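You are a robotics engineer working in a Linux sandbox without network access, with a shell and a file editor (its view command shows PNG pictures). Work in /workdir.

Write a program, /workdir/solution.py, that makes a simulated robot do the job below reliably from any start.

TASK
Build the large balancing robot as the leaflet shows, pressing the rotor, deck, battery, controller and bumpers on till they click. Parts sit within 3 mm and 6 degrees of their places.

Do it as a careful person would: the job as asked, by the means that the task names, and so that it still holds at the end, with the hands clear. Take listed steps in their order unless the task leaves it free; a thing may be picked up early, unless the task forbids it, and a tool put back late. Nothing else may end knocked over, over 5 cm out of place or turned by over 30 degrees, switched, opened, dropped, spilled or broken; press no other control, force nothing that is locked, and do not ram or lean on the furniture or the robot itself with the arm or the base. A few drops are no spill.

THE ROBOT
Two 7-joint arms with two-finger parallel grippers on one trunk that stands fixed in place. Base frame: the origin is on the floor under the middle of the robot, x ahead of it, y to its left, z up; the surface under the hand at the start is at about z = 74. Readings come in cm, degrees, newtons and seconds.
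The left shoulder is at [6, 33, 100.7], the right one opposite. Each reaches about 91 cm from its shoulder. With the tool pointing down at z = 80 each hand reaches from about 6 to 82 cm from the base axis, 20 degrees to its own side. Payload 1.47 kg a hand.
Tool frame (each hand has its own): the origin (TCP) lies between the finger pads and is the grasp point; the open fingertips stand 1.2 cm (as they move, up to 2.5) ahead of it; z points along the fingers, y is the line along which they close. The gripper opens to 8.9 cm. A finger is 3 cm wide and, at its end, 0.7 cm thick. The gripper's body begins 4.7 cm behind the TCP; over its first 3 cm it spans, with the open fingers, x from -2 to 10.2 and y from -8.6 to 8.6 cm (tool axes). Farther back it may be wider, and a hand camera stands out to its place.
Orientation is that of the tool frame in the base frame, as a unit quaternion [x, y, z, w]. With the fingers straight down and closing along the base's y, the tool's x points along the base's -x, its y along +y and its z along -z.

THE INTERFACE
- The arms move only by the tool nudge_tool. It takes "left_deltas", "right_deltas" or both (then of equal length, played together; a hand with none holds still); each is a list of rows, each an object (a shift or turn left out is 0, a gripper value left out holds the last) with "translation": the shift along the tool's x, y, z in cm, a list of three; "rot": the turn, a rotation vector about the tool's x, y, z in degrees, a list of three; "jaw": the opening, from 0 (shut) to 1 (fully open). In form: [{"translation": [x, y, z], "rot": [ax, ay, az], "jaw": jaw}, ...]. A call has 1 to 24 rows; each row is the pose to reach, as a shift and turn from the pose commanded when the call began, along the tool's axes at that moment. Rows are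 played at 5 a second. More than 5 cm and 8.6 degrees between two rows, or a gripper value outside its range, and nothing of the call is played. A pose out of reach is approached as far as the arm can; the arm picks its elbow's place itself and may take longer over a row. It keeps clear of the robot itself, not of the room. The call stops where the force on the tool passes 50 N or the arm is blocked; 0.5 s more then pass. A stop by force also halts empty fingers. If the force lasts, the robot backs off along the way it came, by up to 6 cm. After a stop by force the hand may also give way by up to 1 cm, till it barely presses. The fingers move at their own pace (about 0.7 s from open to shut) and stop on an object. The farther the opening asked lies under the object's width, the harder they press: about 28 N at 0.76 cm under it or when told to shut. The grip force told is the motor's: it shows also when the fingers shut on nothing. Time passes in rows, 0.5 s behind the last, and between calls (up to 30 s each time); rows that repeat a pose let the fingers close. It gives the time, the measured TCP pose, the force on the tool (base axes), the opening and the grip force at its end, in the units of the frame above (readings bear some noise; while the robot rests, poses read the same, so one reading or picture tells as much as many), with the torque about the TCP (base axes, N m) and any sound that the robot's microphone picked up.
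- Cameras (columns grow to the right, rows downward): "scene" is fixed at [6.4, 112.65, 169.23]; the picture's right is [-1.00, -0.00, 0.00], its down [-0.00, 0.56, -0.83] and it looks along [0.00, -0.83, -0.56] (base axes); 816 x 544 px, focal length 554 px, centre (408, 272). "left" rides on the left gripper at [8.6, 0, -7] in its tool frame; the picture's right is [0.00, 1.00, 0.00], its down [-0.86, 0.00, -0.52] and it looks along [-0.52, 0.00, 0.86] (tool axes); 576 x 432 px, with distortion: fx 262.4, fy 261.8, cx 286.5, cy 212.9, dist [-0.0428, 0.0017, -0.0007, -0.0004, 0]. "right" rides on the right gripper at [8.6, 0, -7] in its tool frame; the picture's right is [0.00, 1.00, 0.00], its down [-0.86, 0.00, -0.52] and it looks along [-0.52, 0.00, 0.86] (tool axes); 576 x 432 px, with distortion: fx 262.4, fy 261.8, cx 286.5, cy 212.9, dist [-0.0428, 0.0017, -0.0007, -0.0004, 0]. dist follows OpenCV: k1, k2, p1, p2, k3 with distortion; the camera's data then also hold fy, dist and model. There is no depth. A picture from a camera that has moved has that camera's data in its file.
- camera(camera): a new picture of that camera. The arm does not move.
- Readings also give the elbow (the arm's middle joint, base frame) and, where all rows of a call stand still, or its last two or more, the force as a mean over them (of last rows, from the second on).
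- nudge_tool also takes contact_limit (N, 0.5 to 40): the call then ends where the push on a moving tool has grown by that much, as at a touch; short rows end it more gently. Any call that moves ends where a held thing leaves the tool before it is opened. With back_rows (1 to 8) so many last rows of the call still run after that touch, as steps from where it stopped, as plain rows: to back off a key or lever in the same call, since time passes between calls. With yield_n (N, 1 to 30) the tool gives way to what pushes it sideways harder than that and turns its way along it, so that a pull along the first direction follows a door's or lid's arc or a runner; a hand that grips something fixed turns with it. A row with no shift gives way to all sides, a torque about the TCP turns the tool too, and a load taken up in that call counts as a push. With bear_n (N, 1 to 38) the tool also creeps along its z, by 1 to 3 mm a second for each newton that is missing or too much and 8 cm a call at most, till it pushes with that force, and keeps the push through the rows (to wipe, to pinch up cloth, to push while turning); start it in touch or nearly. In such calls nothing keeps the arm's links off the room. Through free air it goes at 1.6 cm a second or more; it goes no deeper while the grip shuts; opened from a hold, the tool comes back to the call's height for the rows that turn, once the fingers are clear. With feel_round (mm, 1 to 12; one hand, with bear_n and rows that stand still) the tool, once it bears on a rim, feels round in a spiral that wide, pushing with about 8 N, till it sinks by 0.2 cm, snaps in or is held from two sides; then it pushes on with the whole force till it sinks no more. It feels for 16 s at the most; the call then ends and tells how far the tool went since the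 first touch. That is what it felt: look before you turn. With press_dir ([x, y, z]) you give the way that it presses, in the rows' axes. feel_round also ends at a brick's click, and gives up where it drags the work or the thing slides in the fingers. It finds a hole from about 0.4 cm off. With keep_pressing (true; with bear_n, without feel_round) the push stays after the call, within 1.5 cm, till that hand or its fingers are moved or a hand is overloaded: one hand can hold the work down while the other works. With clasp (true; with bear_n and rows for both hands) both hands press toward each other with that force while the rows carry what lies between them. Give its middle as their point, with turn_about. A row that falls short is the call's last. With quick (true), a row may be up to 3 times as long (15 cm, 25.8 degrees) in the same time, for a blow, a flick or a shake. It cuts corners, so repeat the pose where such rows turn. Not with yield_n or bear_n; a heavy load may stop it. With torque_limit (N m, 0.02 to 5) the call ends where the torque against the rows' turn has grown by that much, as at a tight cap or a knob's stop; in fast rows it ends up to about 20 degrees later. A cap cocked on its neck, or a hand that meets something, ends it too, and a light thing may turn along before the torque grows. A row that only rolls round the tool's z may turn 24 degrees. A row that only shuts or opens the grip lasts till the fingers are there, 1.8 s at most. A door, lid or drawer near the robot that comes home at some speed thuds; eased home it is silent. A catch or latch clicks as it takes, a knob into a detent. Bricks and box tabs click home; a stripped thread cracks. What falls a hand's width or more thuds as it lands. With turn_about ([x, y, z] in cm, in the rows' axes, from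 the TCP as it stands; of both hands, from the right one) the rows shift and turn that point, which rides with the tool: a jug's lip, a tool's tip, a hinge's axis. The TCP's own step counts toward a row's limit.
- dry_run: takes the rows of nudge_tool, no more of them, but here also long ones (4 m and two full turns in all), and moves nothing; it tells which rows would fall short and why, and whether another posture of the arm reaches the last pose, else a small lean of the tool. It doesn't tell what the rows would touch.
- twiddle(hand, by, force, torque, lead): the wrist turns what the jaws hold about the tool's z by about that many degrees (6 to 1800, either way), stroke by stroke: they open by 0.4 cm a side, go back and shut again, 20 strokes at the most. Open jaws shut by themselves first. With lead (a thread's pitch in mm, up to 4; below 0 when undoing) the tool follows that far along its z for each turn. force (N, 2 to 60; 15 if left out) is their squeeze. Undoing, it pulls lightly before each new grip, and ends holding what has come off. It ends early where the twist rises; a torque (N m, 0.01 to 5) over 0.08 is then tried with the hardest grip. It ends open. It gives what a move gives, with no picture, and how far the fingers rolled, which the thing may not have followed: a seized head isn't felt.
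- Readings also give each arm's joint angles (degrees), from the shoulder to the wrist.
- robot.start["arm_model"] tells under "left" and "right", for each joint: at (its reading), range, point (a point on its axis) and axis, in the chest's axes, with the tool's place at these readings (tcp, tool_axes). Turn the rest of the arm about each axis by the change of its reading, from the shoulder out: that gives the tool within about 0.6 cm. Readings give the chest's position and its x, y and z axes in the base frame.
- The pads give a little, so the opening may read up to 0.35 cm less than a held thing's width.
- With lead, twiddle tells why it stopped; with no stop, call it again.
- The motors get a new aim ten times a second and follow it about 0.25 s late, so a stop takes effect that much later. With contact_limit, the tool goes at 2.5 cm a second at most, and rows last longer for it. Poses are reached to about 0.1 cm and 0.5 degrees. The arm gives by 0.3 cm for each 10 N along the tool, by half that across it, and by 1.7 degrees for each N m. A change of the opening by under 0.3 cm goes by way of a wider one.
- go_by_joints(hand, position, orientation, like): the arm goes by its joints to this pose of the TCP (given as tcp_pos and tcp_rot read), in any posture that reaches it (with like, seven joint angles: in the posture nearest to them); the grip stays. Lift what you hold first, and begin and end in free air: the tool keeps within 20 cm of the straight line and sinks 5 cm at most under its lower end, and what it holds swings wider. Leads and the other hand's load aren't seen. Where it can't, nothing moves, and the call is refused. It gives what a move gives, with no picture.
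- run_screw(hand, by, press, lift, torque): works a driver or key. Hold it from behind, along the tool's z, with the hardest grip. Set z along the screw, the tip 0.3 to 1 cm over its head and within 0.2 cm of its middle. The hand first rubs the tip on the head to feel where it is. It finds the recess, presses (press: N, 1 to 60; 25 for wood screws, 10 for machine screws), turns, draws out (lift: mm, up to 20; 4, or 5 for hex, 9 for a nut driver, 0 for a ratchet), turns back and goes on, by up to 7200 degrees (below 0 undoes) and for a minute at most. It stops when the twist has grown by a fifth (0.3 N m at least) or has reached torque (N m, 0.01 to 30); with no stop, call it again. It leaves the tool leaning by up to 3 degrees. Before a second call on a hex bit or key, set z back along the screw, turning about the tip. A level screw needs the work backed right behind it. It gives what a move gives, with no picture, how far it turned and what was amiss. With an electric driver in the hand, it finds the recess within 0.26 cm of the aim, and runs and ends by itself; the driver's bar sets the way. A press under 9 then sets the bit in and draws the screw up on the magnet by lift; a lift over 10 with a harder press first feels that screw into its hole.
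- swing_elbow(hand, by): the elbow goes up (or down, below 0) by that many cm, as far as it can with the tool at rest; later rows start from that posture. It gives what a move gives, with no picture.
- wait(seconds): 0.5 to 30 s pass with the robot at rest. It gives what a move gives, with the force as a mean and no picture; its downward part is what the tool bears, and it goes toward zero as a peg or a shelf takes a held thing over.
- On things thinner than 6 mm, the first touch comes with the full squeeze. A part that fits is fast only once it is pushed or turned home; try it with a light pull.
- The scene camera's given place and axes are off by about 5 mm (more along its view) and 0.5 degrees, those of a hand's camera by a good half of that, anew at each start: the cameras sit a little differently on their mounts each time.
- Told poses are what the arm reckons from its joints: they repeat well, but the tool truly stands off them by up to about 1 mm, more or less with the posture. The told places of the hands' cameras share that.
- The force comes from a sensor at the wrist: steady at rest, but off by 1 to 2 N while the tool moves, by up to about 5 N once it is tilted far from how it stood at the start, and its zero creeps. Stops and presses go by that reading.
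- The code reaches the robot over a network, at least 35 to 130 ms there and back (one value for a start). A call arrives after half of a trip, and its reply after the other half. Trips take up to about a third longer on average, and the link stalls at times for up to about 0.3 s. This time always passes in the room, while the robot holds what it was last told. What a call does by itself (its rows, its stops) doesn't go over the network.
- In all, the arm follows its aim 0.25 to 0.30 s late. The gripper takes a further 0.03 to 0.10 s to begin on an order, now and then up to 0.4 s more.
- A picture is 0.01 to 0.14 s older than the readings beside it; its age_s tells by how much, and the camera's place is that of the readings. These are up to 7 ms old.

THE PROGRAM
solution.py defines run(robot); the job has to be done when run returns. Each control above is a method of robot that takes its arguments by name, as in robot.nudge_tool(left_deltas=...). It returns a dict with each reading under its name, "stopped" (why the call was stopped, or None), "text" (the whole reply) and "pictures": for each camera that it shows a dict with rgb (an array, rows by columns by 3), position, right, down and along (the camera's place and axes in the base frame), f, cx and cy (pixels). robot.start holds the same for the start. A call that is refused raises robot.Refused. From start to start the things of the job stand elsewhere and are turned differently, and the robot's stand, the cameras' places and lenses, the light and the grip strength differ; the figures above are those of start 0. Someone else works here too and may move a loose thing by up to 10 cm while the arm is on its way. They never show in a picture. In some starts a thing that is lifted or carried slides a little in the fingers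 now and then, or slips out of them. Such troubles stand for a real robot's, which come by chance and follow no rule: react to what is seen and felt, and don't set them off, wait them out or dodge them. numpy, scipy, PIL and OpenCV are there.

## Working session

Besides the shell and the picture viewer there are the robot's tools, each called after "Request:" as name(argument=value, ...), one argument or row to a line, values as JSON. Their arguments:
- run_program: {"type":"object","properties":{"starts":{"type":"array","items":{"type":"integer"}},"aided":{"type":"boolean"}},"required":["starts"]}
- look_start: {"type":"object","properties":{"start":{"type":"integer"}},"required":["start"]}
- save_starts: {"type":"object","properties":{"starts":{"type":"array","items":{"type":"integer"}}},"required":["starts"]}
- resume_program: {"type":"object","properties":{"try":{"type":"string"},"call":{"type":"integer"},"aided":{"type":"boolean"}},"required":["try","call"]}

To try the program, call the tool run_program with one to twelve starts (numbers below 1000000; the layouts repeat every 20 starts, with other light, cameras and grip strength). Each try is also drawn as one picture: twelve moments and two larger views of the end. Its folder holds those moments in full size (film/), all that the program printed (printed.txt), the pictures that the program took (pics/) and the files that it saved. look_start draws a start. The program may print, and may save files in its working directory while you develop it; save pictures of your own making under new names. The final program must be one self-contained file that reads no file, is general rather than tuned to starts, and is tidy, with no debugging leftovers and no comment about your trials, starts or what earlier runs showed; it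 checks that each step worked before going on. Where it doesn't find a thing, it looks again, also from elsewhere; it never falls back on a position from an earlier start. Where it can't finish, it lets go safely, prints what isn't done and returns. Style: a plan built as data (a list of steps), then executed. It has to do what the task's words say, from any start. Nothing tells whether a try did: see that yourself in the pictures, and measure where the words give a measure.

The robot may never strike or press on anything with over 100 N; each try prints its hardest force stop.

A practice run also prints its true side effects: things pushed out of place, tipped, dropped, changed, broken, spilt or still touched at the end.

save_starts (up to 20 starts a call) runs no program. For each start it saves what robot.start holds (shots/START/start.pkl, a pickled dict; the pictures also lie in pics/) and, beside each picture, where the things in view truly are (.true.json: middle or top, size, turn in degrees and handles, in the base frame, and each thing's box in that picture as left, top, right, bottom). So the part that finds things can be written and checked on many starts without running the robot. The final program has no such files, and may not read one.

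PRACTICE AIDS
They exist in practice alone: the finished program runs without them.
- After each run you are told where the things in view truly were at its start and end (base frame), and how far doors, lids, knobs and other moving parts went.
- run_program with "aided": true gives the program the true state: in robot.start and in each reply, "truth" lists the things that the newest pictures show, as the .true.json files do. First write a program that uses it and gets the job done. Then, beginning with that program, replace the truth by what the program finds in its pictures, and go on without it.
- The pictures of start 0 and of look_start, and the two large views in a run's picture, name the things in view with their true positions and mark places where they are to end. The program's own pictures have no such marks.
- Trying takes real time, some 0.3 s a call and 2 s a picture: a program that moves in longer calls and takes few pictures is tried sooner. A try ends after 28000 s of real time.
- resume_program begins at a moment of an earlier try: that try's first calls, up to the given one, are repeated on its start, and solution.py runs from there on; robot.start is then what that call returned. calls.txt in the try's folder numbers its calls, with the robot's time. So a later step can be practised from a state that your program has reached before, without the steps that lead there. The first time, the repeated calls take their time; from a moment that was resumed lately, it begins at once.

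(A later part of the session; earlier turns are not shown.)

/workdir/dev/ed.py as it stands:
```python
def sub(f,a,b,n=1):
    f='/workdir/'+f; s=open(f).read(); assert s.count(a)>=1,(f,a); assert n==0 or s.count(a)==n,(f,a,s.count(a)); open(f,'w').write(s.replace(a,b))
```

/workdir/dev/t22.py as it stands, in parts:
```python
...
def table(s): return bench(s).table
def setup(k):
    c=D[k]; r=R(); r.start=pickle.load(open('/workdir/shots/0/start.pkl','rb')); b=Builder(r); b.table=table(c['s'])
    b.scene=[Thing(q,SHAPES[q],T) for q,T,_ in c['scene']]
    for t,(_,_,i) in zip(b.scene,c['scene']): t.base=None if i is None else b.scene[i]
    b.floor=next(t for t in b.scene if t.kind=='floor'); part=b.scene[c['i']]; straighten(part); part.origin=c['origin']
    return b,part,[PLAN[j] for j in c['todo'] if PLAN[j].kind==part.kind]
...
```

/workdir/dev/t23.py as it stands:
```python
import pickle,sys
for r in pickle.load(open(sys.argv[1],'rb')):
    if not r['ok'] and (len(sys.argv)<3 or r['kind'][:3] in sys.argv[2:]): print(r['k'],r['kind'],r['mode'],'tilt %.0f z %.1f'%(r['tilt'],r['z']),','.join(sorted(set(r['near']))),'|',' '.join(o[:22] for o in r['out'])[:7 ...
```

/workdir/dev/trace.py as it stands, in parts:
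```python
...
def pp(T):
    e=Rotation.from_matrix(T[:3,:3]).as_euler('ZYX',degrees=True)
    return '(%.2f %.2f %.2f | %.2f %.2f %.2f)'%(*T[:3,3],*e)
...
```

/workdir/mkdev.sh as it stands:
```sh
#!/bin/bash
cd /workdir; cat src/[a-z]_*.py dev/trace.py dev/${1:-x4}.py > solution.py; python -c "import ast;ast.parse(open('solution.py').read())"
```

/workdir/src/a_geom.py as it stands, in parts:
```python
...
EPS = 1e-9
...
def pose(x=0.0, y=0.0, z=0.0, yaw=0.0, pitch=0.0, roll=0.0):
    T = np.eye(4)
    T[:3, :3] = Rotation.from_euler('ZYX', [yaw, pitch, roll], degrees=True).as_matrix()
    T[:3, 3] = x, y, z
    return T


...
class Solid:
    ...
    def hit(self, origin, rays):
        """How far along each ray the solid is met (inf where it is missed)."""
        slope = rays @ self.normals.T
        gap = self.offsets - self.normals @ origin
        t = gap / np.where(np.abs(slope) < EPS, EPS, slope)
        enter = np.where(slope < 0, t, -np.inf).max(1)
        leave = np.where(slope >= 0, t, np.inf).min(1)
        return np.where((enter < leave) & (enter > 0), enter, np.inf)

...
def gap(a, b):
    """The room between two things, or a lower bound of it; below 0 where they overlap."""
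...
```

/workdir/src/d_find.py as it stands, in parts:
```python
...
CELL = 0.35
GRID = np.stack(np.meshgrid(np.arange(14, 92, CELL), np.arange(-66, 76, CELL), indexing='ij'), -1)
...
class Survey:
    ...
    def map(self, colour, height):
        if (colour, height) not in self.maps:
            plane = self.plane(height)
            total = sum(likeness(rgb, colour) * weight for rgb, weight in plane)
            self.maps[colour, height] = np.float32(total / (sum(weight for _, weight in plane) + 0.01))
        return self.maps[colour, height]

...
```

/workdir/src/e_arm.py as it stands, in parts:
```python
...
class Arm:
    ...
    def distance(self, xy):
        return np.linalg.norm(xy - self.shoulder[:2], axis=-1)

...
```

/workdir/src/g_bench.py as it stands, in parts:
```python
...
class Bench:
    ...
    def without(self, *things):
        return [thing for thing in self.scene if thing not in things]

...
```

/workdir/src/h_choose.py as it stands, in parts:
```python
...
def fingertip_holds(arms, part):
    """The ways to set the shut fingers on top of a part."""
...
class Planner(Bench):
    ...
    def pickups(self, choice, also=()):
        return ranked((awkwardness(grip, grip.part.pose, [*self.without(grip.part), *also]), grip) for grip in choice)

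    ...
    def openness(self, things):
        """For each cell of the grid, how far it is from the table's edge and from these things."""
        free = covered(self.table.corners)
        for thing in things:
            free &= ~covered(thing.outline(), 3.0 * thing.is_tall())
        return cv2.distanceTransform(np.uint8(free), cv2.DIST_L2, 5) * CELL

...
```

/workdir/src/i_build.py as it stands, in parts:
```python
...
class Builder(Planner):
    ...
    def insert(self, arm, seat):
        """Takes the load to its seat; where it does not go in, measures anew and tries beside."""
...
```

```bash
cd /workdir/dev && cat > t26.py <<'EOF'
from t22 import *
for k in map(int,sys.argv[1:]):
    b,part,steps=setup(k); others=b.without(part)
    H=fingertip_holds(b.arms,part); P=b.pickups(H)
    outline=part.outline(); openness=np.minimum(b.openness(others),5)
    room=lambda shift: openness[tuple(np.round(((outline + shift)[:, :2] - GRID[0, 0]) / CELL).astype(int).T)].mean()
    lie = cv2.minAreaRect(np.float32(outline[:, :2]))[2]; free=[]
    for yaw in lie + np.arange(0, 360, 22.5):
        n=0
        for length in range(1,13):
            shift = length * pose(yaw=yaw)[:3, 0]; trial = replace(part, pose=pose(*shift + 0.2 * Z) @ part.pose)
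            if min(gap(trial, other) for other in others) < -0.15 or b.table.distance(outline + shift).max() > -2: break
            n=length
        if n>=3: free.append('%d:%d(%.1f)'%(yaw-lie,n,room(n*pose(yaw=yaw)[:3,0])))
    print(k,part.kind,part.base,pp(part.pose),'holds',len(H),len(P),'room %.1f'%room(0),'edge %.1f'%b.table.distance(outline).max(),free)
EOF
python t26.py 412 836 69 916 165 492 455 593 645 115 905 113 452 923; cat t24.py | head -30
```

```text
412 post None (56.57 23.48 74.78 | -78.40 0.00 90.00) holds 0 0 room 0.0 edge -20.8 ['0:12(1.7)', '180:12(0.0)', '202:6(0.2)', '225:3(0.3)', '247:4(1.1)', '270:12(3.8)', '292:12(5.0)', '315:12(5.0)', '337:12(3.5)']
836 post None (47.78 21.93 74.78 | 77.76 0.00 90.00) holds 0 0 room 0.0 edge -18.2 ['90:12(1.8)', '112:4(0.0)', '225:3(0.0)', '247:5(0.5)', '270:12(2.8)']
69 post None (54.30 27.59 74.78 | -84.85 0.00 90.00) holds 0 0 room 0.0 edge -18.4 ['0:12(1.2)', '180:12(0.3)', '202:3(0.0)', '337:6(0.6)']
916 post None (63.01 41.95 74.78 | 163.94 0.00 90.00) holds 0 0 room 0.1 edge -9.0 ['0:7(1.3)', '180:3(0.1)', '202:3(0.4)', '225:12(3.2)', '247:12(5.0)', '270:12(5.0)', '292:12(5.0)', '315:12(4.8)', '337:8(2.7)']
165 post None (31.47 22.14 74.78 | 103.28 0.00 90.00) holds 0 0 room 0.0 edge -7.1 ['0:12(1.3)', '180:5(0.1)', '202:6(1.3)', '225:3(0.7)', '315:3(0.2)', '337:5(0.0)']
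492 post None (44.02 51.19 74.78 | 38.01 0.00 90.00) holds 0 0 room 0.0 edge -9.5 ['90:11(1.4)', '112:8(1.9)', '135:7(2.2)']
455 post None (38.60 27.63 74.78 | 81.87 0.00 90.00) holds 0 0 room 0.0 edge -5.2 ['0:3(0.7)', '22:4(1.2)', '45:5(1.6)', '67:3(0.4)', '90:3(0.3)', '270:12(0.4)', '292:9(0.0)', '315:5(0.3)', '337:4(0.6)']
593 post None (40.59 16.27 74.78 | 96.12 0.00 90.00) holds 0 0 room 0.0 edge -16.7 ['0:12(2.5)', '180:12(0.9)', '202:6(0.0)', '337:4(0.2)']
645 post None (34.12 44.78 74.78 | -3.05 0.00 90.00) holds 0 0 room 0.0 edge -7.8 ['0:12(1.5)', '22:12(3.6)', '45:8(3.4)', '67:6(2.6)']
115 post None (44.82 23.82 74.78 | 65.50 0.00 90.00) holds 0 0 room 0.0 edge -13.3 ['112:4(0.0)', '292:3(0.0)']
905 rotor None (53.61 23.31 75.03 | 73.08 0.00 0.09) holds 1464 48 room 0.0 edge -15.2 []
113 controller None (47.79 -12.31 75.88 | 38.75 -21.74 -179.99) holds 0 0 room 0.0 edge -14.5 ['0:12(2.5)', '22:12(1.8)', '45:12(1.0)', '67:12(1.7)', '90:12(4.0)', '112:12(4.9)', '135:12(4.7)', '157:12(4.7)', '180:12(3.5)', '202:12(1.9)']
452 post None (41.26 12.07 76.37 | 88.01 0.00 89.89) holds 720 20 room 0.0 edge -8.0 ['270:12(2.5)', '292:3(0.0)']
923 post None (62.79 28.76 76.36 | 15.40 0.00 89.90) holds 720 0 room 0.0 edge -24.9 ['0:12(5.0)', '67:4(0.0)', '90:7(0.0)', '337:12(5.0)']
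# top views of drop cases
from t22 import *
def top(b,part,S=7,R=16,extra=()):
    c=part.middle()[:2]; im=np.full((2*R*S,2*R*S,3),(40,70,50),np.uint8); L=[]
    for t in [*b.scene,*extra]:
        for s in t.shape.solids:
            P=apply(t.pose,s.corners); L.append((P[:,2].max() if t.kind!='hand' else 200,P,t,s))
    for z,P,t,s in sorted(L,key=lambda x:x[0]):
        px=np.int32(np.c_[c[1]-P[:,1]+R,c[0]-P[:,0]+R]*S*16); h=cv2.convexHull(px)
        col=(255,60,255) if t is part else (230,230,0) if s.colour==COLOUR_ID['unsure'] and z>76.5 else tuple(int(v*1.3) for v in PALETTE[s.colour])
        if t.kind=='hand': cv2.polylines(im,[h],True,(0,255,255),1,cv2.LINE_AA,4)
        else: cv2.fillConvexPoly(im,h,col,cv2.LINE_AA,4)
    return im
if __name__=='__main__':
    ims=[]
    for k in map(int,sys.argv[1:]):
        b,part,steps=setup(k); im=top(b,part); m=part.middle()
        cv2.putText(im,'%d t%.0f (%.0f %.0f) z%.1f'%(k,part.tilt(),m[0],m[1],part.lowest()-74),(2,12),0,0.4,(255,255,255)); im[-1]=255; im[:,-1]=255; ims.append(im)
    sheet(ims,6)
```

```bash
cd /workdir && python - <<'EOF'
import sys; sys.path.insert(0,'dev')
from ed import sub
sub('src/a_geom.py','''        gap = self.offsets - self.normals @ origin
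        t = gap / np.where(np.abs(slope) < EPS, EPS, slope)
''','''        slope[np.abs(slope) < EPS] = EPS
        t = (self.offsets - self.normals @ origin) / slope
''')
EOF
cd dev && time python t22.py failed res4.pkl res5.pkl && python t23.py res5.pkl 2>&1 | cut -c1-230 | head -60
```

```text
rotor 0/1 max 7s
deck 0/2 max 5s
controller 0/1 max 0s
post 11/25 max 18s
top 0/1 max 3s
bumper 0/5 max 16s
368 post carry tilt 90 z 1.6 floor,post,post rack | FAIL no h pickups 0
408 post lift tilt 90 z 1.2 drive face,face rack,post rack | po:l1 FAIL no h pickups 0
440 deck carry tilt 49 z 1.6 floor,rotor | FAIL no h pickups 0
452 post carry tilt 90 z 1.6 floor | po:l2 po:l2 FAIL no h pickups 0
544 post carry tilt 90 z 1.3 floor,post,post rack | po:l2 FAIL no h pickups 0
548 post carry tilt 90 z 1.6 floor,post,post rack,rotor | FAIL no h pickups 0
732 post lift tilt 85 z 0.7 floor,post,post rack | po:l2 po:l2 FAIL no h pickups 0
808 bumper carry tilt 133 z -0.0 drive face,floor | bu:l15 FAIL no h pickups 0
43 bumper carry tilt 180 z 0.0 drive face,floor | bu:r6 bu:r7 FAIL no h pickups 0
67 post carry tilt 90 z 1.1 face rack,post rack | po:l2 po:l2 FAIL no h pickups 0
113 controller carry tilt 158 z -0.0 top | FAIL no h pickups 0
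115 post carry tilt 90 z 0.0 floor,post rack | po:l1 po:l1 po:l1 FAIL no h pickups 0
159 post lift tilt 90 z 1.2 drive face,face rack | po:l2 po:l2 po:l1 FAIL no h pickups 0
197 bumper carry tilt 119 z 4.5 battery,deck,drive face | FAIL no h pickups 0
221 post carry tilt 80 z 0.1 floor,leaflet,rotor | FAIL no h pickups 0
299 deck carry tilt 154 z 3.1 floor,rotor | FAIL no h pickups 0
367 post carry tilt 57 z 0.6 controller,deck,floor,post rack | FAIL no h pickups 0
563 top carry tilt 68 z -0.0 drive face,floor,post | DRAG[20 9] FAIL no h pickups 0
565 bumper carry tilt 73 z 4.9 controller,deck,floor,plain face | bu:r6 bu:r6 bu:l6 FAIL no h pickups 0
623 bumper carry tilt 53 z 4.8 controller,deck,floor,plain face | bu:r7 FAIL no h pickups 0
695 post carry tilt 90 z 1.4 face rack,floor,post rack | FAIL no h pickups 0
905 rotor carry tilt 0 z 1.0 floor | FAIL no h pickups 0
919 post carry tilt 90 z 1.4 drive face,face rack,floor,post,post rack | po:l2 po:l2 FAIL no h pickups 0
923 post carry tilt 90 z 1.6 floor,rotor | po:l2 FAIL no h pickups 0
real	2m28.249s
user	4m52.601s
sys	0m0.645s
```

```bash
cd /workdir/dev; (python t7.py 0 1 2 3 4 5 6 7 8 9 > /tmp/a.txt 2>&1 & python t7.py 10 11 12 13 14 15 16 17 18 19 > /tmp/b.txt 2>&1; wait); cat /tmp/a.txt /tmp/b.txt | cut -c1-330; python mock.py 3 5
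```

```text
0 5s ro:r2 de:r2 ba:r2 co:r4 po:l2 po:l2 po:l3 po:l3 dr:l1w10 dr:l2w7 pl:l2w10 pl:l2w8 to:r1 bu:r6 bu:r6 bu:r6 RELAY[bum r lean0/0 [ 68. -30.]->[50.  -9.7  0. ]] bu:l6
1 8s SHIFT[floor l [61. 20.]->[52. 18.]] ro:l2 RELAY[dec r lean0/0 [ 58. -29.]->[41.3 -0.2  0. ]] de:l2 ba:l1 co:r5 po:l2 po:l1 po:l1 po:l2 dr:l1w7 dr:l2w6 pl:l2w11 pl:l2w11 to:l1 RELAY[bum r lean12/12 [ 74. -10.]->[56.7  2.2  0. ]] bu:l6 RELAY[bum r lean12/12 [72. -3.]->[56.7  2.2  0. ]] bu:l6
2 5s ro:r2 de:l2 ba:r2 RELAY[con r lean0/0 [ 37. -31.]->[53.9  2.6  0. ]] co:l3 po:l2 po:l2 po:l3 po:l2 dr:l1w16 dr:l2w15 pl:l2w11 pl:l2w17 to:r1 bu:r6 bu:r6 bu:r8 bu:r9
3 5s SHIFT[rotor r [45.  5.]->[ 45. -13.]] SHIFT[bumper l [42. -3.]->[43. 20.]] SHIFT[floor l [63.  1.]->[51.  4.]] ro:r1 de:r2 ba:r1 co:r4 po:l3 po:l2 po:l3 po:l3 dr:l1w12 dr:l2w7 pl:l2w13 pl:l2w8 to:r1 bu:r6 bu:r6 bu:r6 bu:l6
4 4s ro:r2 de:l2 ba:r2 co:r5 po:l2 po:l1 po:l2 po:l2 dr:l1w7 dr:l2w7 pl:l2w11 pl:l2w10 to:r1 bu:r7 RELAY[bum r lean12/12 [ 78. -19.]->[50.4 -4.4  0. ]] bu:l6
5 2s ro:r1 de:r2 ba:l1 co:r4 po:l2 po:l2 po:l1 po:l1 dr:l1w14 dr:l1w11 pl:l2w13 pl:l2w10 to:r1 bu:r6 bu:r6 bu:r7 bu:r7
6 3s ro:r2 de:r2 ba:l1 co:r6 po:l2 po:l2 po:l2 po:l1 dr:l1w7 dr:l1w10 pl:l2w7 pl:l2w10 to:r1 bu:r6 bu:r6 bu:l6 bu:l7
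7 1s ro:r2 de:l2 ba:r2 co:r4 po:l2 po:l2 po:l2 po:l1 dr:l1w11 dr:l1w9 pl:l2w9 pl:l2w11 to:r1 bu:r6 bu:r7
8 4s SHIFT[bumper l [46.  6.]->[40.  4.]] SHIFT[floor l [59.  7.]->[55. 10.]] ro:l2 de:l5 ba:r2 co:l4 po:l2 po:l3 po:l2 po:l3 dr:l1w6 dr:l2w7 pl:l2w8 pl:l2w10 to:r2 bu:r6 bu:r7 bu:r7 bu:l7
9 1s ro:r1 de:r2 ba:r1 co:r3 po:l2 po:l2 po:l3 po:l1 dr:l1w14 dr:l1w12 pl:l2w10 pl:l2w17 to:r1 bu:r6 bu:r6
10 3s ro:l3 de:r3 ba:r2 RELAY[con r lean12/12 [ 25. -33.]->[27.6 12.7  0. ]] co:l4 po:l2 po:l2 po:l2 po:l1 dr:l1w11 dr:l1w7 pl:l2w9 pl:l2w7 to:l1 bu:r6 bu:r7
11 3s SHIFT[bumper r [35. -2.]->[ 52. -14.]] ro:l3 de:r2 ba:r1 co:r3 po:l3 po:l3 po:l2 po:l2 dr:l1w12 dr:l2w16 pl:l2w14 pl:l2w10 to:r1 bu:r6 bu:r6
12 7s SHIFT[floor l [63.  5.]->[54.  8.]] ro:r2 de:r3 ba:l1 co:r5 po:l2 po:l2 po:l3 po:l3 dr:l1w10 dr:l3w11 pl:l2w11 pl:l2w11 to:r2 bu:r6 bu:r6 RELAY[bum r lean0/0 [ 64. -42.]->[43.7 -3.4  0. ]] bu:l6 RELAY[bum r lean0/0 [ 60. -46.]->[43.7 -3.4  0. ]] bu:l7
13 3s SHIFT[bumper r [ 40. -11.]->[ 53. -14.]] ro:r1 de:r2 ba:r1 co:r4 po:l2 po:l3 po:l2 po:l2 dr:l1w14 dr:l1w15 pl:l2w10 pl:l2w10 to:r1 bu:r6 bu:r6 bu:r7 bu:l15
14 1s ro:l2 de:r3 ba:r2 co:r5 po:l2 po:l3 po:l3 po:l2 dr:l1w9 dr:l1w7 pl:l2w10 pl:l2w9 to:l1 bu:r6 bu:r7
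15 4s ro:l2 de:r3 ba:r2 co:r5 po:l2 po:l2 po:l2 po:l1 dr:l2w9 PASS[dri l lean15 w0.3 meet 38/38 room 5.00] PASS[dri r lean w0.3 meet 47/47 room 2.51] dr:l1w5 pl:l2w14 pl:l2w19 to:r1 bu:r6 bu:l6
16 2s ro:l1 de:r3 ba:r2 co:r5 po:l1 po:l1 po:l2 po:l2 dr:l1w11 dr:l1w11 pl:l2w14 pl:l2w15 to:r1 bu:r6 bu:r7
17 2s ro:r2 de:r2 ba:r1 co:r5 po:l2 po:l2 po:l2 po:l2 dr:l1w14 dr:l1w10 pl:l2w13 pl:l2w14 to:r1 bu:r6 bu:r6
18 1s ro:l2 de:r3 ba:r2 co:r5 po:l2 po:l2 po:l2 po:l2 dr:l1w9 dr:l1w10 pl:l2w11 pl:l2w7 to:r2 bu:r7 bu:l7
19 6s ro:l2 RELAY[dec r lean0/0 [ 46. -30.]->[47.2 -5.5  0. ]] de:l2 ba:l1 RELAY[con r lean0/0 [ 57. -16.]->[42.7 16.9  0. ]] co:l3 po:l2 po:l2 po:l2 po:l3 dr:l2w4 dr:l2w4 pl:l2w5 pl:l2w5 to:l2 bu:l7 RELAY[bum r lean0/0 [ 67. -21.]->[44.1 15.9  0. ]] bu:l6
3 calls 334
5 calls 300
```

```bash
cd /workdir && ./mkdev.sh x4 && cp -r src src_old_1845
```

```text
(no output)
```

Request:
run_program(
  starts=[35,39,21],
  aided=true,
)

```text
start 35: the program ran to its end; ended at 1150 s after 539 calls; force stops 0; side effects: none; picture: runs/020_start35/film.png
truly, at the start (base frame, cm): cube floor plate middle [49.2, 11.1, 81.5], turned -104.0 degrees; slotted post middle [51.2, 25.1, 81.4], turned -84.0 degrees; slotted post middle [55.8, 25.6, 81.4], turned -84.0 degrees; slotted post middle [60.4, 26.1, 81.4], turned -84.0 degrees; slotted post middle [64.9, 26.6, 81.4], turned -84.0 degrees; plain face middle [53.6, 40.9, 81.2], turned -81.0 degrees; plain face middle [59.1, 41.8, 81.2], turned -81.0 degrees; blue drive face middle [63.9, 42.6, 81.2], turned -81.0 degrees; blue drive face middle [69.4, 43.5, 81.2], turned -81.0 degrees; cube top plate middle [59.0, -10.7, 74.9], turned 14.0 degrees; brass rotor middle [33.1, 3.4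, 74.7], turned -39.0 degrees; orange deck middle [39.7, -19.2, 74.8], turned 82.0 degrees; black battery middle [64.9, -25.4, 77.2], turned 16.0 degrees; green controller middle [43.5, -30.1, 75.0], turned -96.0 degrees; round bumper middle [45.4, -5.6, 74.7], turned -58.0 degrees; round bumper middle [38.6, -30.0, 74.7], turned 117.0 degrees
truly, at the end (base frame, cm): cube floor plate middle [49.2, 11.0, 81.5], turned -104.0 degrees; slotted post middle [57.1, 15.8, 81.6], turned -105.0 degrees; slotted post middle [53.9, 3.2, 81.6], turned 166.0 degrees; slotted post middle [41.3, 6.4, 81.6], turned 164.0 degrees; plain face middle [50.8, 17.3, 81.6], turned 166.0 degrees; plain face middle [42.9, 12.7, 81.6], turned 76.0 degrees; blue drive face middle [47.8, 5.4, 81.6], turned 166.0 degrees; blue drive face middle [54.8, 9.7, 81.6], turned -104.0 degrees; cube top plate middle [49.2, 11.1, 88.6], turned -14.0 degrees; orange deck middle [49.2, 11.0, 79.6], turned -104.0 degrees; black battery middle [51.1, 10.5, 82.5], turned 76.0 degrees; green controller middle [47.3, 11.5, 80.4], turned -104.0 degrees; round bumper middle [57.1, 15.7, 88.9], turned 13.0 degrees; round bumper middle [53.9, 3.1, 88.9], turned 178.0 degrees; round bumper middle [44.5, 18.9, 88.9], turned -71.0 degrees; round bumper middle [41.3, 6.4, 88.9], turned -92.0 degrees
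Setback: the rotor is not where it was.
Setback: the battery left the fingers.
solution.py:1885: UserWarning: Gimbal lock detected. Setting third angle to zero since it is not possible to uniquely determine all angles.
  self.carry_out(move)
Setback: the drive face has turned in the fingers.
The balancing robot is built.

start 39: the program ran to its end; ended at 1188 s after 556 calls; force stops 0; side effects: none; picture: runs/020_start39/film.png
truly, at the start (base frame, cm): cube floor plate middle [59.3, 22.5, 81.5], turned 6.0 degrees; slotted post middle [47.9, 36.3, 81.4], turned -92.0 degrees; slotted post middle [52.5, 36.2, 81.4], turned -92.0 degrees; slotted post middle [57.1, 36.0, 81.4], turned -92.0 degrees; slotted post middle [61.7, 35.8, 81.4], turned -92.0 degrees; plain face middle [45.4, 56.4, 81.2], turned -123.0 degrees; plain face middle [50.1, 53.4, 81.2], turned -123.0 degrees; blue drive face middle [54.2, 50.8, 81.2], turned -123.0 degrees; blue drive face middle [58.9, 47.8, 81.2], turned -123.0 degrees; cube top plate middle [64.8, 1.2, 74.9], turned -43.0 degrees; brass rotor middle [45.1, 24.3, 74.7], turned 8.0 degrees; orange deck middle [45.8, -30.3, 74.8], turned 10.0 degrees; black battery middle [38.6, 6.0, 77.2], turned 165.0 degrees; green controller middle [57.2, -15.6, 75.0], turned 108.0 degrees; round bumper middle [51.6, -16.8, 74.7], turned 171.0 degrees; round bumper middle [67.3, -21.3, 74.7], turned 81.0 degrees
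truly, at the end (base frame, cm): cube floor plate middle [59.2, 22.5, 81.5], turned 6.0 degrees; slotted post middle [66.4, 16.7, 81.6], turned -174.0 degrees; slotted post middle [65.0, 29.6, 81.6], turned -84.0 degrees; slotted post middle [53.5, 15.3, 81.6], turned -84.0 degrees; slotted post middle [52.0, 28.2, 81.6], turned -83.0 degrees; plain face middle [60.0, 16.0, 81.6], turned -174.0 degrees; plain face middle [52.8, 21.8, 81.6], turned 96.0 degrees; blue drive face middle [65.0, 23.1, 81.6], turned -84.0 degrees; blue drive face middle [58.5, 28.2, 81.6], turned 6.0 degrees; cube top plate middle [59.3, 22.5, 88.6], turned 6.0 degrees; brass rotor middle [59.2, 22.5, 77.4], turned 118.0 degrees; orange deck middle [59.2, 22.5, 79.6], turned 6.0 degrees; black battery middle [59.0, 24.4, 82.5], turned -174.0 degrees; round bumper middle [65.0, 29.6, 88.9], turned -159.0 degrees; round bumper middle [66.4, 16.7, 88.9], turned 155.0 degrees; round bumper middle [53.5, 15.3, 88.9], turned -3.0 degrees
Setback: the top left the fingers.
Setback: the bumper lies otherwise than was thought.
The balancing robot is built.

start 21: the program ran to its end; ended at 1055 s after 510 calls; force stops 0; side effects: none; picture: runs/020_start21/film.png
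truly, at the start (base frame, cm): cube floor plate middle [61.4, 19.5, 81.5], turned 23.0 degrees; slotted post middle [37.9, 37.9, 81.4], turned -89.0 degrees; slotted post middle [42.5, 38.0, 81.4], turned -89.0 degrees; slotted post middle [47.1, 38.2, 81.4], turned -89.0 degrees; slotted post middle [51.7, 38.3, 81.4], turned -89.0 degrees; plain face middle [49.4, 49.9, 81.2], turned -55.0 degrees; plain face middle [54.0, 53.1, 81.2], turned -55.0 degrees; blue drive face middle [57.9, 55.8, 81.2], turned -55.0 degrees; blue drive face middle [62.5, 59.0, 81.2], turned -55.0 degrees; cube top plate middle [59.4, -1.8, 74.9], turned -107.0 degrees; brass rotor middle [42.9, 28.6, 74.7], turned -13.0 degrees; orange deck middle [57.7, -28.8, 74.8], turned -154.0 degrees; black battery middle [41.7, -12.8, 77.2], turned -106.0 degrees; green controller middle [46.3, -20.5, 75.0], turned -160.0 degrees; round bumper middle [74.2, -9.5, 74.7], turned 124.0 degrees; round bumper middle [72.3, -2.7, 74.7], turned 40.0 degrees
truly, at the end (base frame, cm): cube floor plate middle [57.3, 19.5, 81.5], turned 22.0 degrees; slotted post middle [65.9, 15.9, 81.6], turned -68.0 degrees; slotted post middle [53.8, 11.0, 81.6], turned -69.0 degrees; slotted post middle [48.9, 23.0, 81.6], turned -66.0 degrees; slotted post middle [61.0, 27.9, 81.6], turned -66.0 degrees; plain face middle [51.4, 17.0, 81.6], turned -68.0 degrees; plain face middle [59.9, 13.4, 81.6], turned 22.0 degrees; blue drive face middle [55.2, 24.9, 81.6], turned 22.0 degrees; blue drive face middle [62.8, 21.6, 81.6], turned -68.0 degrees; cube top plate middle [57.4, 19.5, 88.6], turned -68.0 degrees; brass rotor middle [57.3, 19.5, 77.4], turned 89.0 degrees; orange deck middle [57.3, 19.5, 79.6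], turned 22.0 degrees; black battery middle [56.6, 21.3, 82.5], turned 22.0 degrees; round bumper middle [60.9, 27.9, 88.9], turned -23.0 degrees; round bumper middle [48.9, 23.0, 88.9], turned -138.0 degrees; round bumper middle [65.8, 15.9, 88.9], turned 70.0 degrees
The balancing robot is built.
```

View /workdir/runs/020_start35/film.png

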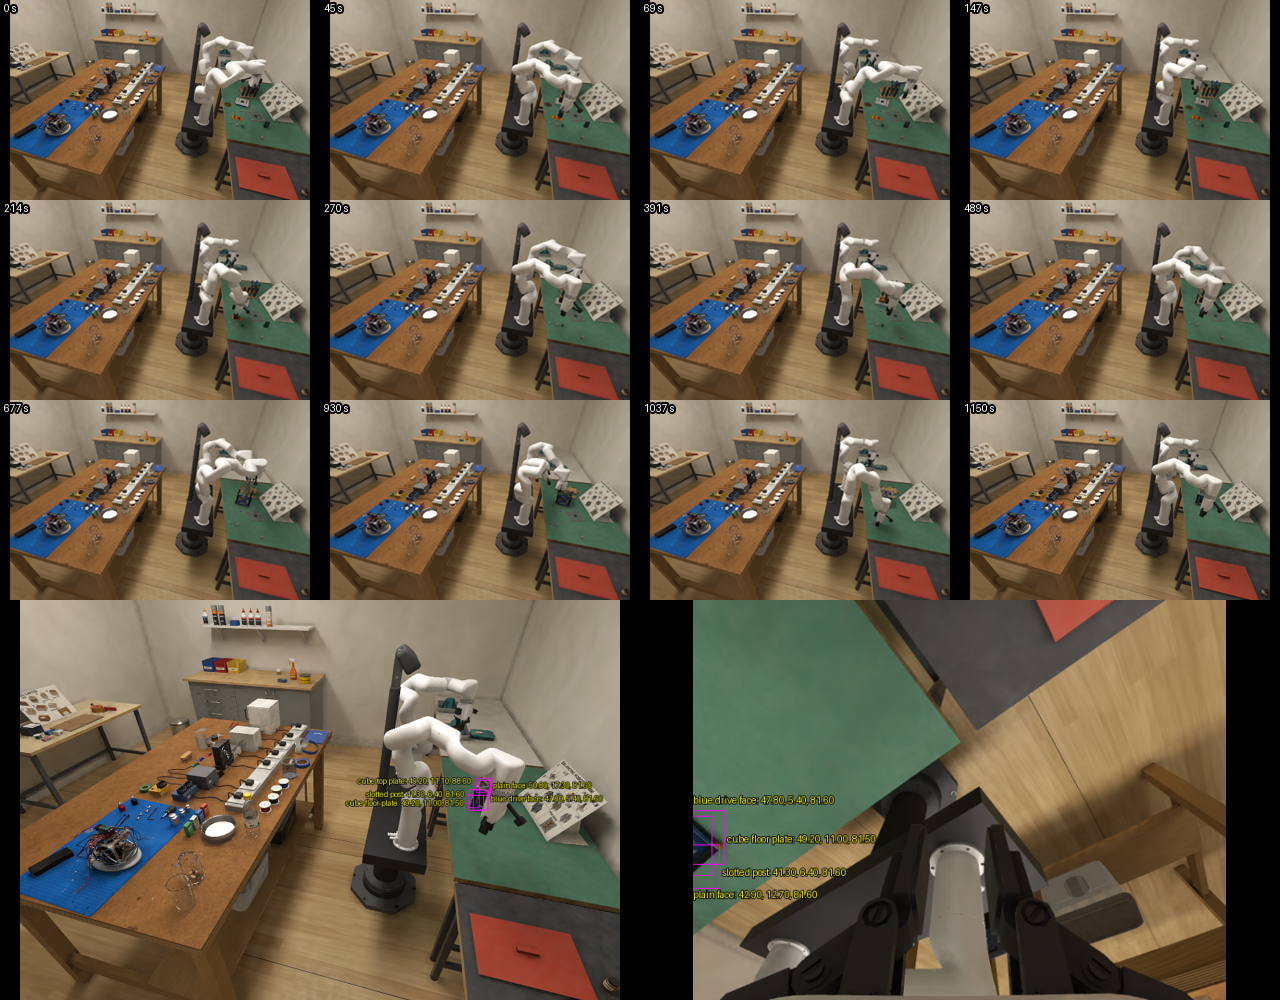

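```bash
cd /workdir; for s in 35 39 21; do echo "--- $s"; grep -n -E '^(==|!!|END)|SLID|REFUSED|LOCATE' runs/020_start$s/trace.txt | cut -c1-175; done
```

```text
--- 35
52:== MOVE rotor left from (33.15 3.50 74.00 | -82.16 0.00 -0.00) grip (0.00 0.00 3.05 | 60.00 0.00 180.00) w 2.0 seat (0.00 0.00 2.68 | 30.00 0.00 0.00) real 209
59:!!  Setback the rotor is not where it was
81:  LOCATE rotor share 0.79 (33.77 -2.31 73.92 | -40.44 0.08 -0.81) middle [33.77 -2.31 74.66] views [44, 46, 48, 50]
91:  LOCATE rotor share 0.74 (33.76 -2.26 73.81 | -42.35 0.32 -0.49) middle [33.77 -2.25 74.55] views [53, 55, 57, 59]
92:== MOVE rotor right from (33.77 -2.25 74.00 | 105.08 0.00 0.00) grip (-0.00 -0.00 3.05 | -90.00 0.00 180.00) w 2.0 seat (0.00 0.00 2.68 | -90.00 0.00 0.00) real 306
116:== MOVE deck right from (39.70 -19.16 74.00 | 82.36 -0.00 0.00) grip (-0.00 1.60 2.90 | -90.00 0.00 180.00) w 3.95 seat (0.00 0.04 4.80 | 0.00 0.00 0.00) real 379
142:== MOVE battery right from (64.87 -25.27 73.98 | -162.49 0.00 0.00) grip (-0.00 0.00 6.10 | 180.00 0.00 180.00) w 2.0 seat (0.00 2.00 5.30 | 0.00 0.00 0.00) real 454
156:!!  Setback the battery left the fingers
174:  LOCATE battery share 0.79 (58.76 3.09 74.92 | 61.91 0.40 90.70) middle [61.54  1.6  74.88] views [112, 114, 116, 118]
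183:  LOCATE battery share 0.73 (58.73 3.06 74.84 | -118.46 -0.61 -88.64) middle [61.5   1.56 74.92] views [120, 122, 124, 126]
184:== MOVE battery right from (58.73 3.06 74.98 | -118.46 0.00 -90.00) grip (0.00 -2.05 3.15 | -90.00 -90.00 0.00) w 3.4 pass (43.42 -2.23 105.85 | 0.00 15.00 -45.00) real 55
212:== MOVE battery left from (43.30 -2.49 105.72 | -0.31 14.35 -47.31) grip (0.04 -0.00 6.11 | -0.00 0.18 180.00) w 2.01 seat (0.00 2.00 5.30 | 0.00 0.00 0.00) real 625
229:== MOVE controller right from (43.51 -30.08 74.00 | -94.98 0.00 -0.00) grip (0.00 0.00 2.68 | 90.00 0.00 180.00) w 4.2 seat (0.00 -1.94 5.38 | 0.00 0.00 0.00) real 659
257:== MOVE post left from (64.93 26.60 75.37 | -83.83 -0.02 0.03) grip (0.00 0.00 10.30 | 90.00 0.00 180.00) w 1.6 seat (6.50 -6.50 1.58 | -90.00 0.00 0.00) real 733
289:== MOVE post left from (60.21 26.06 75.37 | -84.15 -0.02 0.03) grip (0.00 0.00 10.30 | 90.00 0.00 180.00) w 1.6 seat (6.50 6.50 1.58 | -90.00 0.00 0.00) real 801
319:== MOVE post left from (55.74 25.58 75.37 | -84.01 -0.02 0.03) grip (0.00 0.00 10.30 | 90.00 0.00 180.00) w 1.6 seat (-6.50 6.50 1.58 | 0.00 0.00 0.00) real 866
351:== MOVE post left from (51.17 25.07 75.38 | -83.88 -0.02 0.04) grip (0.00 0.00 10.30 | 90.00 0.00 180.00) w 1.6 seat (-6.50 -6.50 1.58 | 0.00 0.00 0.00) real 938
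381:== MOVE drive face left from (64.56 42.79 75.15 | -80.64 0.01 -0.01) grip (-0.00 0.00 12.54 | 180.00 0.00 180.00) w 0.3 seat (6.50 0.00 1.58 | -90.00 0.00 0.00) real 1003
418:== MOVE drive face left from (70.21 43.58 75.14 | -80.67 0.01 -0.01) grip (-5.15 0.00 12.47 | 180.00 -14.99 180.00) w 0.3 pass (45.14 -4.80 104.43 | -99.66 -51.86 12.21) r
434:     hold True 0.6s shares [0.82 0.82] SLID vs gripped [ 0.01 -0.04  2.35  0.11  0.08  0.03] foot [ 0.02 -0.07  2.36]
447:== MOVE drive face right from (45.63 2.42 100.45 | -85.57 34.73 8.70) grip (-0.01 0.00 12.56 | -0.00 -0.04 180.00) w 0.27 pass (45.75 4.28 104.04 | -75.46 43.09 20.78) rea
451:     hold True 1.0s shares [0.44 0.69] SLID vs gripped [-0.71  0.04  1.97 -0.17  0.15  0.1 ] foot [-0.67  0.08  1.97]
464:== MOVE drive face left from (45.90 -3.00 102.97 | -103.12 -40.99 19.23) grip (0.01 0.00 12.54 | 180.00 -0.02 180.00) w 0.27 seat (0.00 6.50 1.58 | 0.00 0.00 0.00) real 12
473:     hold True 3.3s shares [0.4 0.8] SLID vs gripped [-3.53  0.03  0.92 -0.02 33.34 -0.1 ] foot [ 3.37  0.03 -1.14]
474:!!  Setback the drive face has turned in the fingers
475:== MOVE drive face left from (56.34 12.62 95.03 | -104.15 33.00 0.10) grip (-3.45 -0.02 11.38 | 179.90 33.32 179.99) w 0.27 pass (46.16 -2.87 103.09 | -98.77 -27.06 18.78)
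494:== MOVE drive face right from (45.68 5.50 105.22 | -64.68 56.14 30.35) grip (-0.03 0.00 12.56 | -0.00 -0.05 180.00) w 0.27 pass (45.75 4.28 104.04 | -75.46 43.10 20.79) re
512:== MOVE drive face left from (45.75 -4.95 103.68 | -103.17 -41.79 19.39) grip (0.04 0.00 12.60 | 180.00 0.06 180.00) w 0.27 seat (0.00 6.50 1.58 | 0.00 0.00 0.00) real 132
539:== MOVE plain face left from (53.68 40.97 75.14 | -80.69 0.02 -0.01) grip (-0.00 0.00 10.94 | 180.00 0.00 180.00) w 0.3 seat (-6.50 0.00 1.58 | -90.00 0.00 0.00) real 1400
577:== MOVE plain face left from (59.15 41.81 75.14 | -80.68 0.02 -0.01) grip (-0.00 0.00 10.94 | 180.00 0.00 180.00) w 0.3 seat (0.00 -6.50 1.58 | 180.00 0.00 0.00) real 1487
615:== MOVE top right from (59.01 -10.68 73.98 | -76.13 -0.01 0.01) grip (-0.00 0.00 2.91 | 120.00 0.00 180.00) w 2.5 seat (0.00 0.00 13.68 | 0.00 0.00 0.00) real 1600
645:== MOVE bumper right from (57.86 -41.38 74.00 | -104.18 0.00 -0.00) grip (0.00 0.00 2.65 | 90.00 0.00 180.00) w 2.19 seat (6.50 -6.50 13.98 | 60.00 0.00 0.00) real 1675
670:== MOVE bumper right from (38.62 -29.96 74.00 | -105.33 0.00 0.00) grip (0.00 0.00 2.65 | 90.00 0.00 180.00) w 2.19 seat (6.50 6.50 13.98 | 60.00 0.00 0.00) real 1746
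695:== MOVE bumper right from (32.51 -28.75 74.00 | -105.77 -0.00 -0.00) grip (-0.00 0.00 2.65 | 120.00 0.00 180.00) w 2.19 seat (-6.50 -6.50 13.98 | 30.00 0.00 0.00) real 182
720:== MOVE bumper left from (45.44 -5.55 73.99 | -117.41 0.00 0.00) grip (0.00 0.00 2.65 | 30.00 0.00 180.00) w 2.19 seat (-6.50 6.50 13.98 | 60.00 0.00 0.00) real 1900
746:END real 1980 floor (49.26 11.05 74.00 | -104.28 0.00 0.00)
--- 39
52:== MOVE rotor left from (44.99 24.28 74.00 | -79.35 -0.00 -0.00) grip (0.00 -0.00 3.05 | -30.00 0.00 180.00) w 2.0 seat (0.00 0.00 2.68 | 30.00 0.00 0.00) real 211
78:== MOVE deck right from (45.93 -30.22 74.00 | 9.66 0.00 0.00) grip (-0.00 1.60 2.90 | -90.00 0.00 180.00) w 3.95 spot (47.60 -6.15 74.00 | 60.00 0.00 0.00) real 305
100:== MOVE deck left from (47.69 -6.11 74.00 | 60.20 -0.00 0.00) grip (-0.00 1.60 2.90 | -90.00 0.00 180.00) w 3.95 seat (0.00 0.04 4.80 | 0.00 0.00 0.00) real 371
129:== MOVE battery left from (38.66 5.96 73.97 | -15.13 0.00 -0.00) grip (0.00 -0.00 6.10 | -0.00 0.00 180.00) w 2.0 seat (0.00 2.00 5.30 | 0.00 0.00 0.00) real 448
158:== MOVE controller right from (57.25 -15.56 74.00 | 107.78 0.00 -0.00) grip (-0.00 -0.00 2.38 | -90.00 0.00 180.00) w 4.2 spot (42.70 16.95 74.00 | 120.00 0.00 0.00) real 
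180:== MOVE controller left from (42.69 16.96 74.00 | 119.86 0.00 0.00) grip (-0.00 -0.00 2.68 | -90.00 0.00 180.00) w 4.2 seat (0.00 -1.94 5.38 | 0.00 0.00 0.00) real 568
208:== MOVE post left from (61.66 35.80 75.39 | -92.21 0.04 0.02) grip (0.00 0.00 10.30 | 90.00 0.00 180.00) w 1.6 seat (-6.50 6.50 1.58 | -90.00 0.00 0.00) real 642
241:== MOVE post left from (57.06 35.99 75.39 | -92.34 0.04 0.02) grip (0.00 0.00 10.30 | 90.00 0.00 180.00) w 1.6 seat (-6.50 -6.50 1.58 | -90.00 0.00 0.00) real 711
272:== MOVE post left from (52.36 36.16 75.39 | -92.17 0.04 0.02) grip (0.00 0.00 10.30 | 90.00 0.00 180.00) w 1.6 seat (6.50 6.50 1.58 | -90.00 0.00 0.00) real 779
288:     hold True 0.5s shares [0.73 0.94] SLID vs gripped [-0.04  0.04  3.05 -0.11 -0.35  0.02] foot [-0.1   0.06  3.05]
303:== MOVE post left from (47.86 36.32 75.40 | -92.12 0.04 0.02) grip (-0.00 0.00 10.30 | 180.00 0.00 180.00) w 1.6 seat (6.50 -6.50 1.58 | 180.00 0.00 0.00) real 848
336:== MOVE drive face left from (59.43 47.43 75.17 | -122.78 0.02 0.07) grip (0.00 -0.00 12.54 | -0.00 0.00 180.00) w 0.3 seat (0.00 6.50 1.58 | 0.00 0.00 0.00) real 920
400:== MOVE drive face left from (54.83 50.38 75.16 | -122.72 0.02 0.07) grip (-0.00 0.00 12.54 | 180.00 0.00 180.00) w 0.3 seat (6.50 0.00 1.58 | -90.00 0.00 0.00) real 1050
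438:== MOVE plain face left from (45.34 56.37 75.13 | -122.68 0.02 0.07) grip (-0.00 0.00 10.94 | 180.00 0.00 180.00) w 0.3 seat (0.00 -6.50 1.58 | 180.00 0.00 0.00) real 1137
486:== MOVE plain face left from (50.07 53.38 75.13 | -122.66 0.03 0.07) grip (-0.00 0.00 10.94 | 180.00 0.00 180.00) w 0.3 seat (-6.50 0.00 1.58 | 90.00 0.00 0.00) real 1259
524:== MOVE top left from (64.72 1.18 74.01 | -132.45 0.01 0.01) grip (0.00 0.00 2.91 | 90.00 0.00 180.00) w 2.5 seat (0.00 0.00 13.68 | -90.00 0.00 0.00) real 1372
538:!!  Setback the top left the fingers
556:  LOCATE top share 0.96 (65.33 6.20 74.87 | -31.44 2.77 3.91) middle [65.33  6.11 75.91] views [393, 395, 397, 399]
565:  LOCATE top share 0.90 (65.31 6.15 74.90 | -31.52 2.93 3.81) middle [65.32  6.06 75.94] views [401, 403, 405, 407]
566:== MOVE top left from (65.31 6.15 74.90 | -31.52 2.93 3.81) grip (0.00 -0.00 2.91 | -30.00 0.00 180.00) w 2.5 seat (0.00 0.00 13.68 | 0.00 0.00 0.00) real 1479
602:== MOVE bumper left from (36.39 -6.75 74.00 | -101.47 0.00 0.00) grip (0.00 0.00 2.65 | 60.00 0.00 180.00) w 2.19 seat (-6.50 -6.50 13.98 | -90.00 0.00 0.00) real 1588
608:!!  Setback the bumper lies otherwise than was thought
609:== MOVE bumper left from (37.00 -5.82 73.99 | -101.47 0.00 0.00) grip (0.00 0.00 2.65 | 60.00 0.00 180.00) w 2.19 seat (-6.50 -6.50 13.98 | -90.00 0.00 0.00) real 1602
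635:== MOVE bumper left from (51.59 -16.76 74.00 | -114.31 0.00 0.00) grip (0.00 0.00 2.65 | 90.00 0.00 180.00) w 2.19 seat (6.50 6.50 13.98 | -90.00 0.00 0.00) real 1677
650:     hold True 0.2s shares [0.49 0.54] SLID vs gripped [-0.02 -0.01  0.    0.   -0.04  0.  ] foot [-0.02 -0.01  0.  ]
659:== MOVE bumper right from (64.27 -13.77 74.00 | -116.90 0.00 0.00) grip (0.00 0.00 2.50 | 60.00 0.00 180.00) w 2.19 spot (44.10 15.90 74.00 | 30.00 0.00 0.00) real 1753
679:== MOVE bumper left from (44.10 15.90 74.00 | 29.84 0.00 0.00) grip (0.00 -0.00 2.65 | -60.00 0.00 180.00) w 2.19 seat (-6.50 6.50 13.98 | 60.00 0.00 0.00) real 1803
710:== MOVE bumper right from (67.24 -21.21 74.00 | -97.38 -0.00 0.00) grip (0.00 -0.00 2.50 | 120.00 -0.00 180.00) w 2.19 spot (44.10 15.90 74.00 | -30.00 0.00 0.00) real 188
731:== MOVE bumper left from (44.13 15.95 74.00 | -30.16 0.00 -0.00) grip (0.00 -0.00 2.65 | -0.00 0.00 180.00) w 2.19 seat (6.50 -6.50 13.98 | -30.00 0.00 0.00) real 1939
758:END real 2015 floor (59.22 22.46 74.00 | 6.23 0.00 0.00)
--- 21
52:== MOVE floor left from (61.35 19.52 74.02 | 22.60 -0.01 0.00) grip (-0.00 -0.00 4.11 | -90.00 0.00 180.00) w 3.58 spot (57.35 19.52 74.00 | 22.60 -0.01 0.00) real 212
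74:== MOVE rotor left from (42.82 28.85 74.00 | -79.87 -0.00 0.00) grip (0.00 -0.00 3.05 | -0.00 0.00 180.00) w 2.0 seat (0.00 0.00 2.68 | 0.00 0.00 0.00) real 283
98:== MOVE deck right from (57.54 -28.77 74.01 | -154.17 -0.00 -0.00) grip (0.00 1.60 2.90 | 90.00 0.00 180.00) w 3.95 spot (43.05 2.95 74.00 | 30.00 0.00 0.00) real 351
120:== MOVE deck left from (43.02 2.96 74.00 | 29.94 0.00 0.00) grip (-0.00 1.60 2.90 | -90.00 0.00 180.00) w 3.95 seat (0.00 0.04 4.80 | 0.00 0.00 0.00) real 421
154:== MOVE battery left from (41.69 -12.68 74.01 | -106.68 -0.00 -0.00) grip (0.00 -0.00 6.10 | -0.00 0.00 180.00) w 2.0 seat (0.00 2.00 5.30 | 0.00 0.00 0.00) real 507
181:== MOVE controller left from (46.22 -20.38 74.01 | -160.16 0.00 -0.00) grip (0.00 0.00 2.68 | 90.00 0.00 180.00) w 4.2 seat (0.00 -1.94 5.38 | 0.00 0.00 0.00) real 564
213:== MOVE post left from (51.77 38.29 75.39 | -88.55 0.01 0.02) grip (0.00 0.00 10.30 | 90.00 0.00 180.00) w 1.6 seat (6.50 6.50 1.58 | -90.00 0.00 0.00) real 638
245:== MOVE post left from (46.96 38.15 75.39 | -88.63 0.01 0.02) grip (0.00 0.00 10.30 | 90.00 0.00 180.00) w 1.6 seat (-6.50 6.50 1.58 | -90.00 0.00 0.00) real 706
276:== MOVE post left from (42.47 38.06 75.40 | -88.59 0.01 0.02) grip (0.00 0.00 10.30 | 90.00 0.00 180.00) w 1.6 seat (-6.50 -6.50 1.58 | -90.00 0.00 0.00) real 772
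308:== MOVE post left from (37.94 37.92 75.40 | -88.56 0.01 0.02) grip (0.00 0.00 10.30 | 90.00 0.00 180.00) w 1.6 seat (6.50 -6.50 1.58 | -90.00 0.00 0.00) real 838
338:== MOVE drive face left from (58.60 56.31 75.16 | -55.02 -0.00 0.01) grip (0.00 -0.00 12.54 | -0.00 0.00 180.00) w 0.3 seat (0.00 6.50 1.58 | 0.00 0.00 0.00) real 906
375:== MOVE drive face left from (63.18 59.56 75.15 | -55.05 -0.01 0.01) grip (0.00 -0.00 12.54 | -0.00 0.00 180.00) w 0.3 seat (6.50 0.00 1.58 | -90.00 0.00 0.00) real 985
413:== MOVE plain face left from (49.41 49.96 75.14 | -55.11 -0.01 0.01) grip (0.00 -0.00 10.94 | -0.00 0.00 180.00) w 0.3 seat (-6.50 0.00 1.58 | -90.00 0.00 0.00) real 1076
451:== MOVE plain face left from (53.96 53.13 75.13 | -55.08 -0.01 0.01) grip (0.00 -0.00 10.94 | -0.00 0.00 180.00) w 0.3 seat (0.00 -6.50 1.58 | 0.00 0.00 0.00) real 1176
490:== MOVE top left from (59.30 -1.80 74.09 | -107.50 0.00 0.00) grip (0.00 0.00 2.91 | 60.00 0.00 180.00) w 2.5 seat (0.00 0.00 13.68 | -90.00 0.00 0.00) real 1273
525:== MOVE bumper right from (44.86 -27.88 74.00 | -115.56 0.00 0.00) grip (-0.00 0.00 2.65 | 120.00 0.00 180.00) w 2.19 seat (-6.50 -6.50 13.98 | -90.00 0.00 0.00) real 1361
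551:== MOVE bumper right from (74.23 -9.50 74.00 | -101.44 -0.00 0.00) grip (-0.00 -0.52 2.91 | 90.00 -12.00 180.00) w 2.19 spot (42.70 13.80 74.00 | 0.00 0.00 0.00) real 1426
570:== MOVE bumper left from (42.73 13.80 74.00 | -0.25 0.00 0.00) grip (-0.00 -0.00 2.65 | -120.00 0.00 -180.00) w 2.19 seat (6.50 6.50 13.98 | 90.00 0.00 0.00) real 1464
597:== MOVE bumper right from (72.34 -2.73 74.00 | -99.73 0.00 0.00) grip (0.26 -0.45 2.91 | 120.00 -12.00 180.00) w 2.19 spot (42.70 14.15 74.00 | -30.00 0.00 0.00) real 1541
617:== MOVE bumper left from (42.70 14.17 74.00 | -30.18 0.00 0.00) grip (-0.00 -0.00 2.65 | -90.00 0.00 180.00) w 2.19 seat (-6.50 6.50 13.98 | 60.00 0.00 0.00) real 1591
643:== MOVE bumper right from (75.69 -17.13 74.00 | -101.27 0.00 -0.00) grip (0.26 -0.45 2.91 | 120.00 -12.00 180.00) w 2.19 spot (42.70 14.15 74.00 | -30.00 0.00 0.00) real 1
663:== MOVE bumper left from (42.73 14.14 74.00 | -30.01 0.00 0.00) grip (-0.00 -0.00 2.65 | -90.00 0.00 180.00) w 2.19 seat (6.50 -6.50 13.98 | 60.00 0.00 0.00) real 1720
690:END real 1796 floor (57.44 19.47 74.00 | 22.16 0.00 0.00)
```

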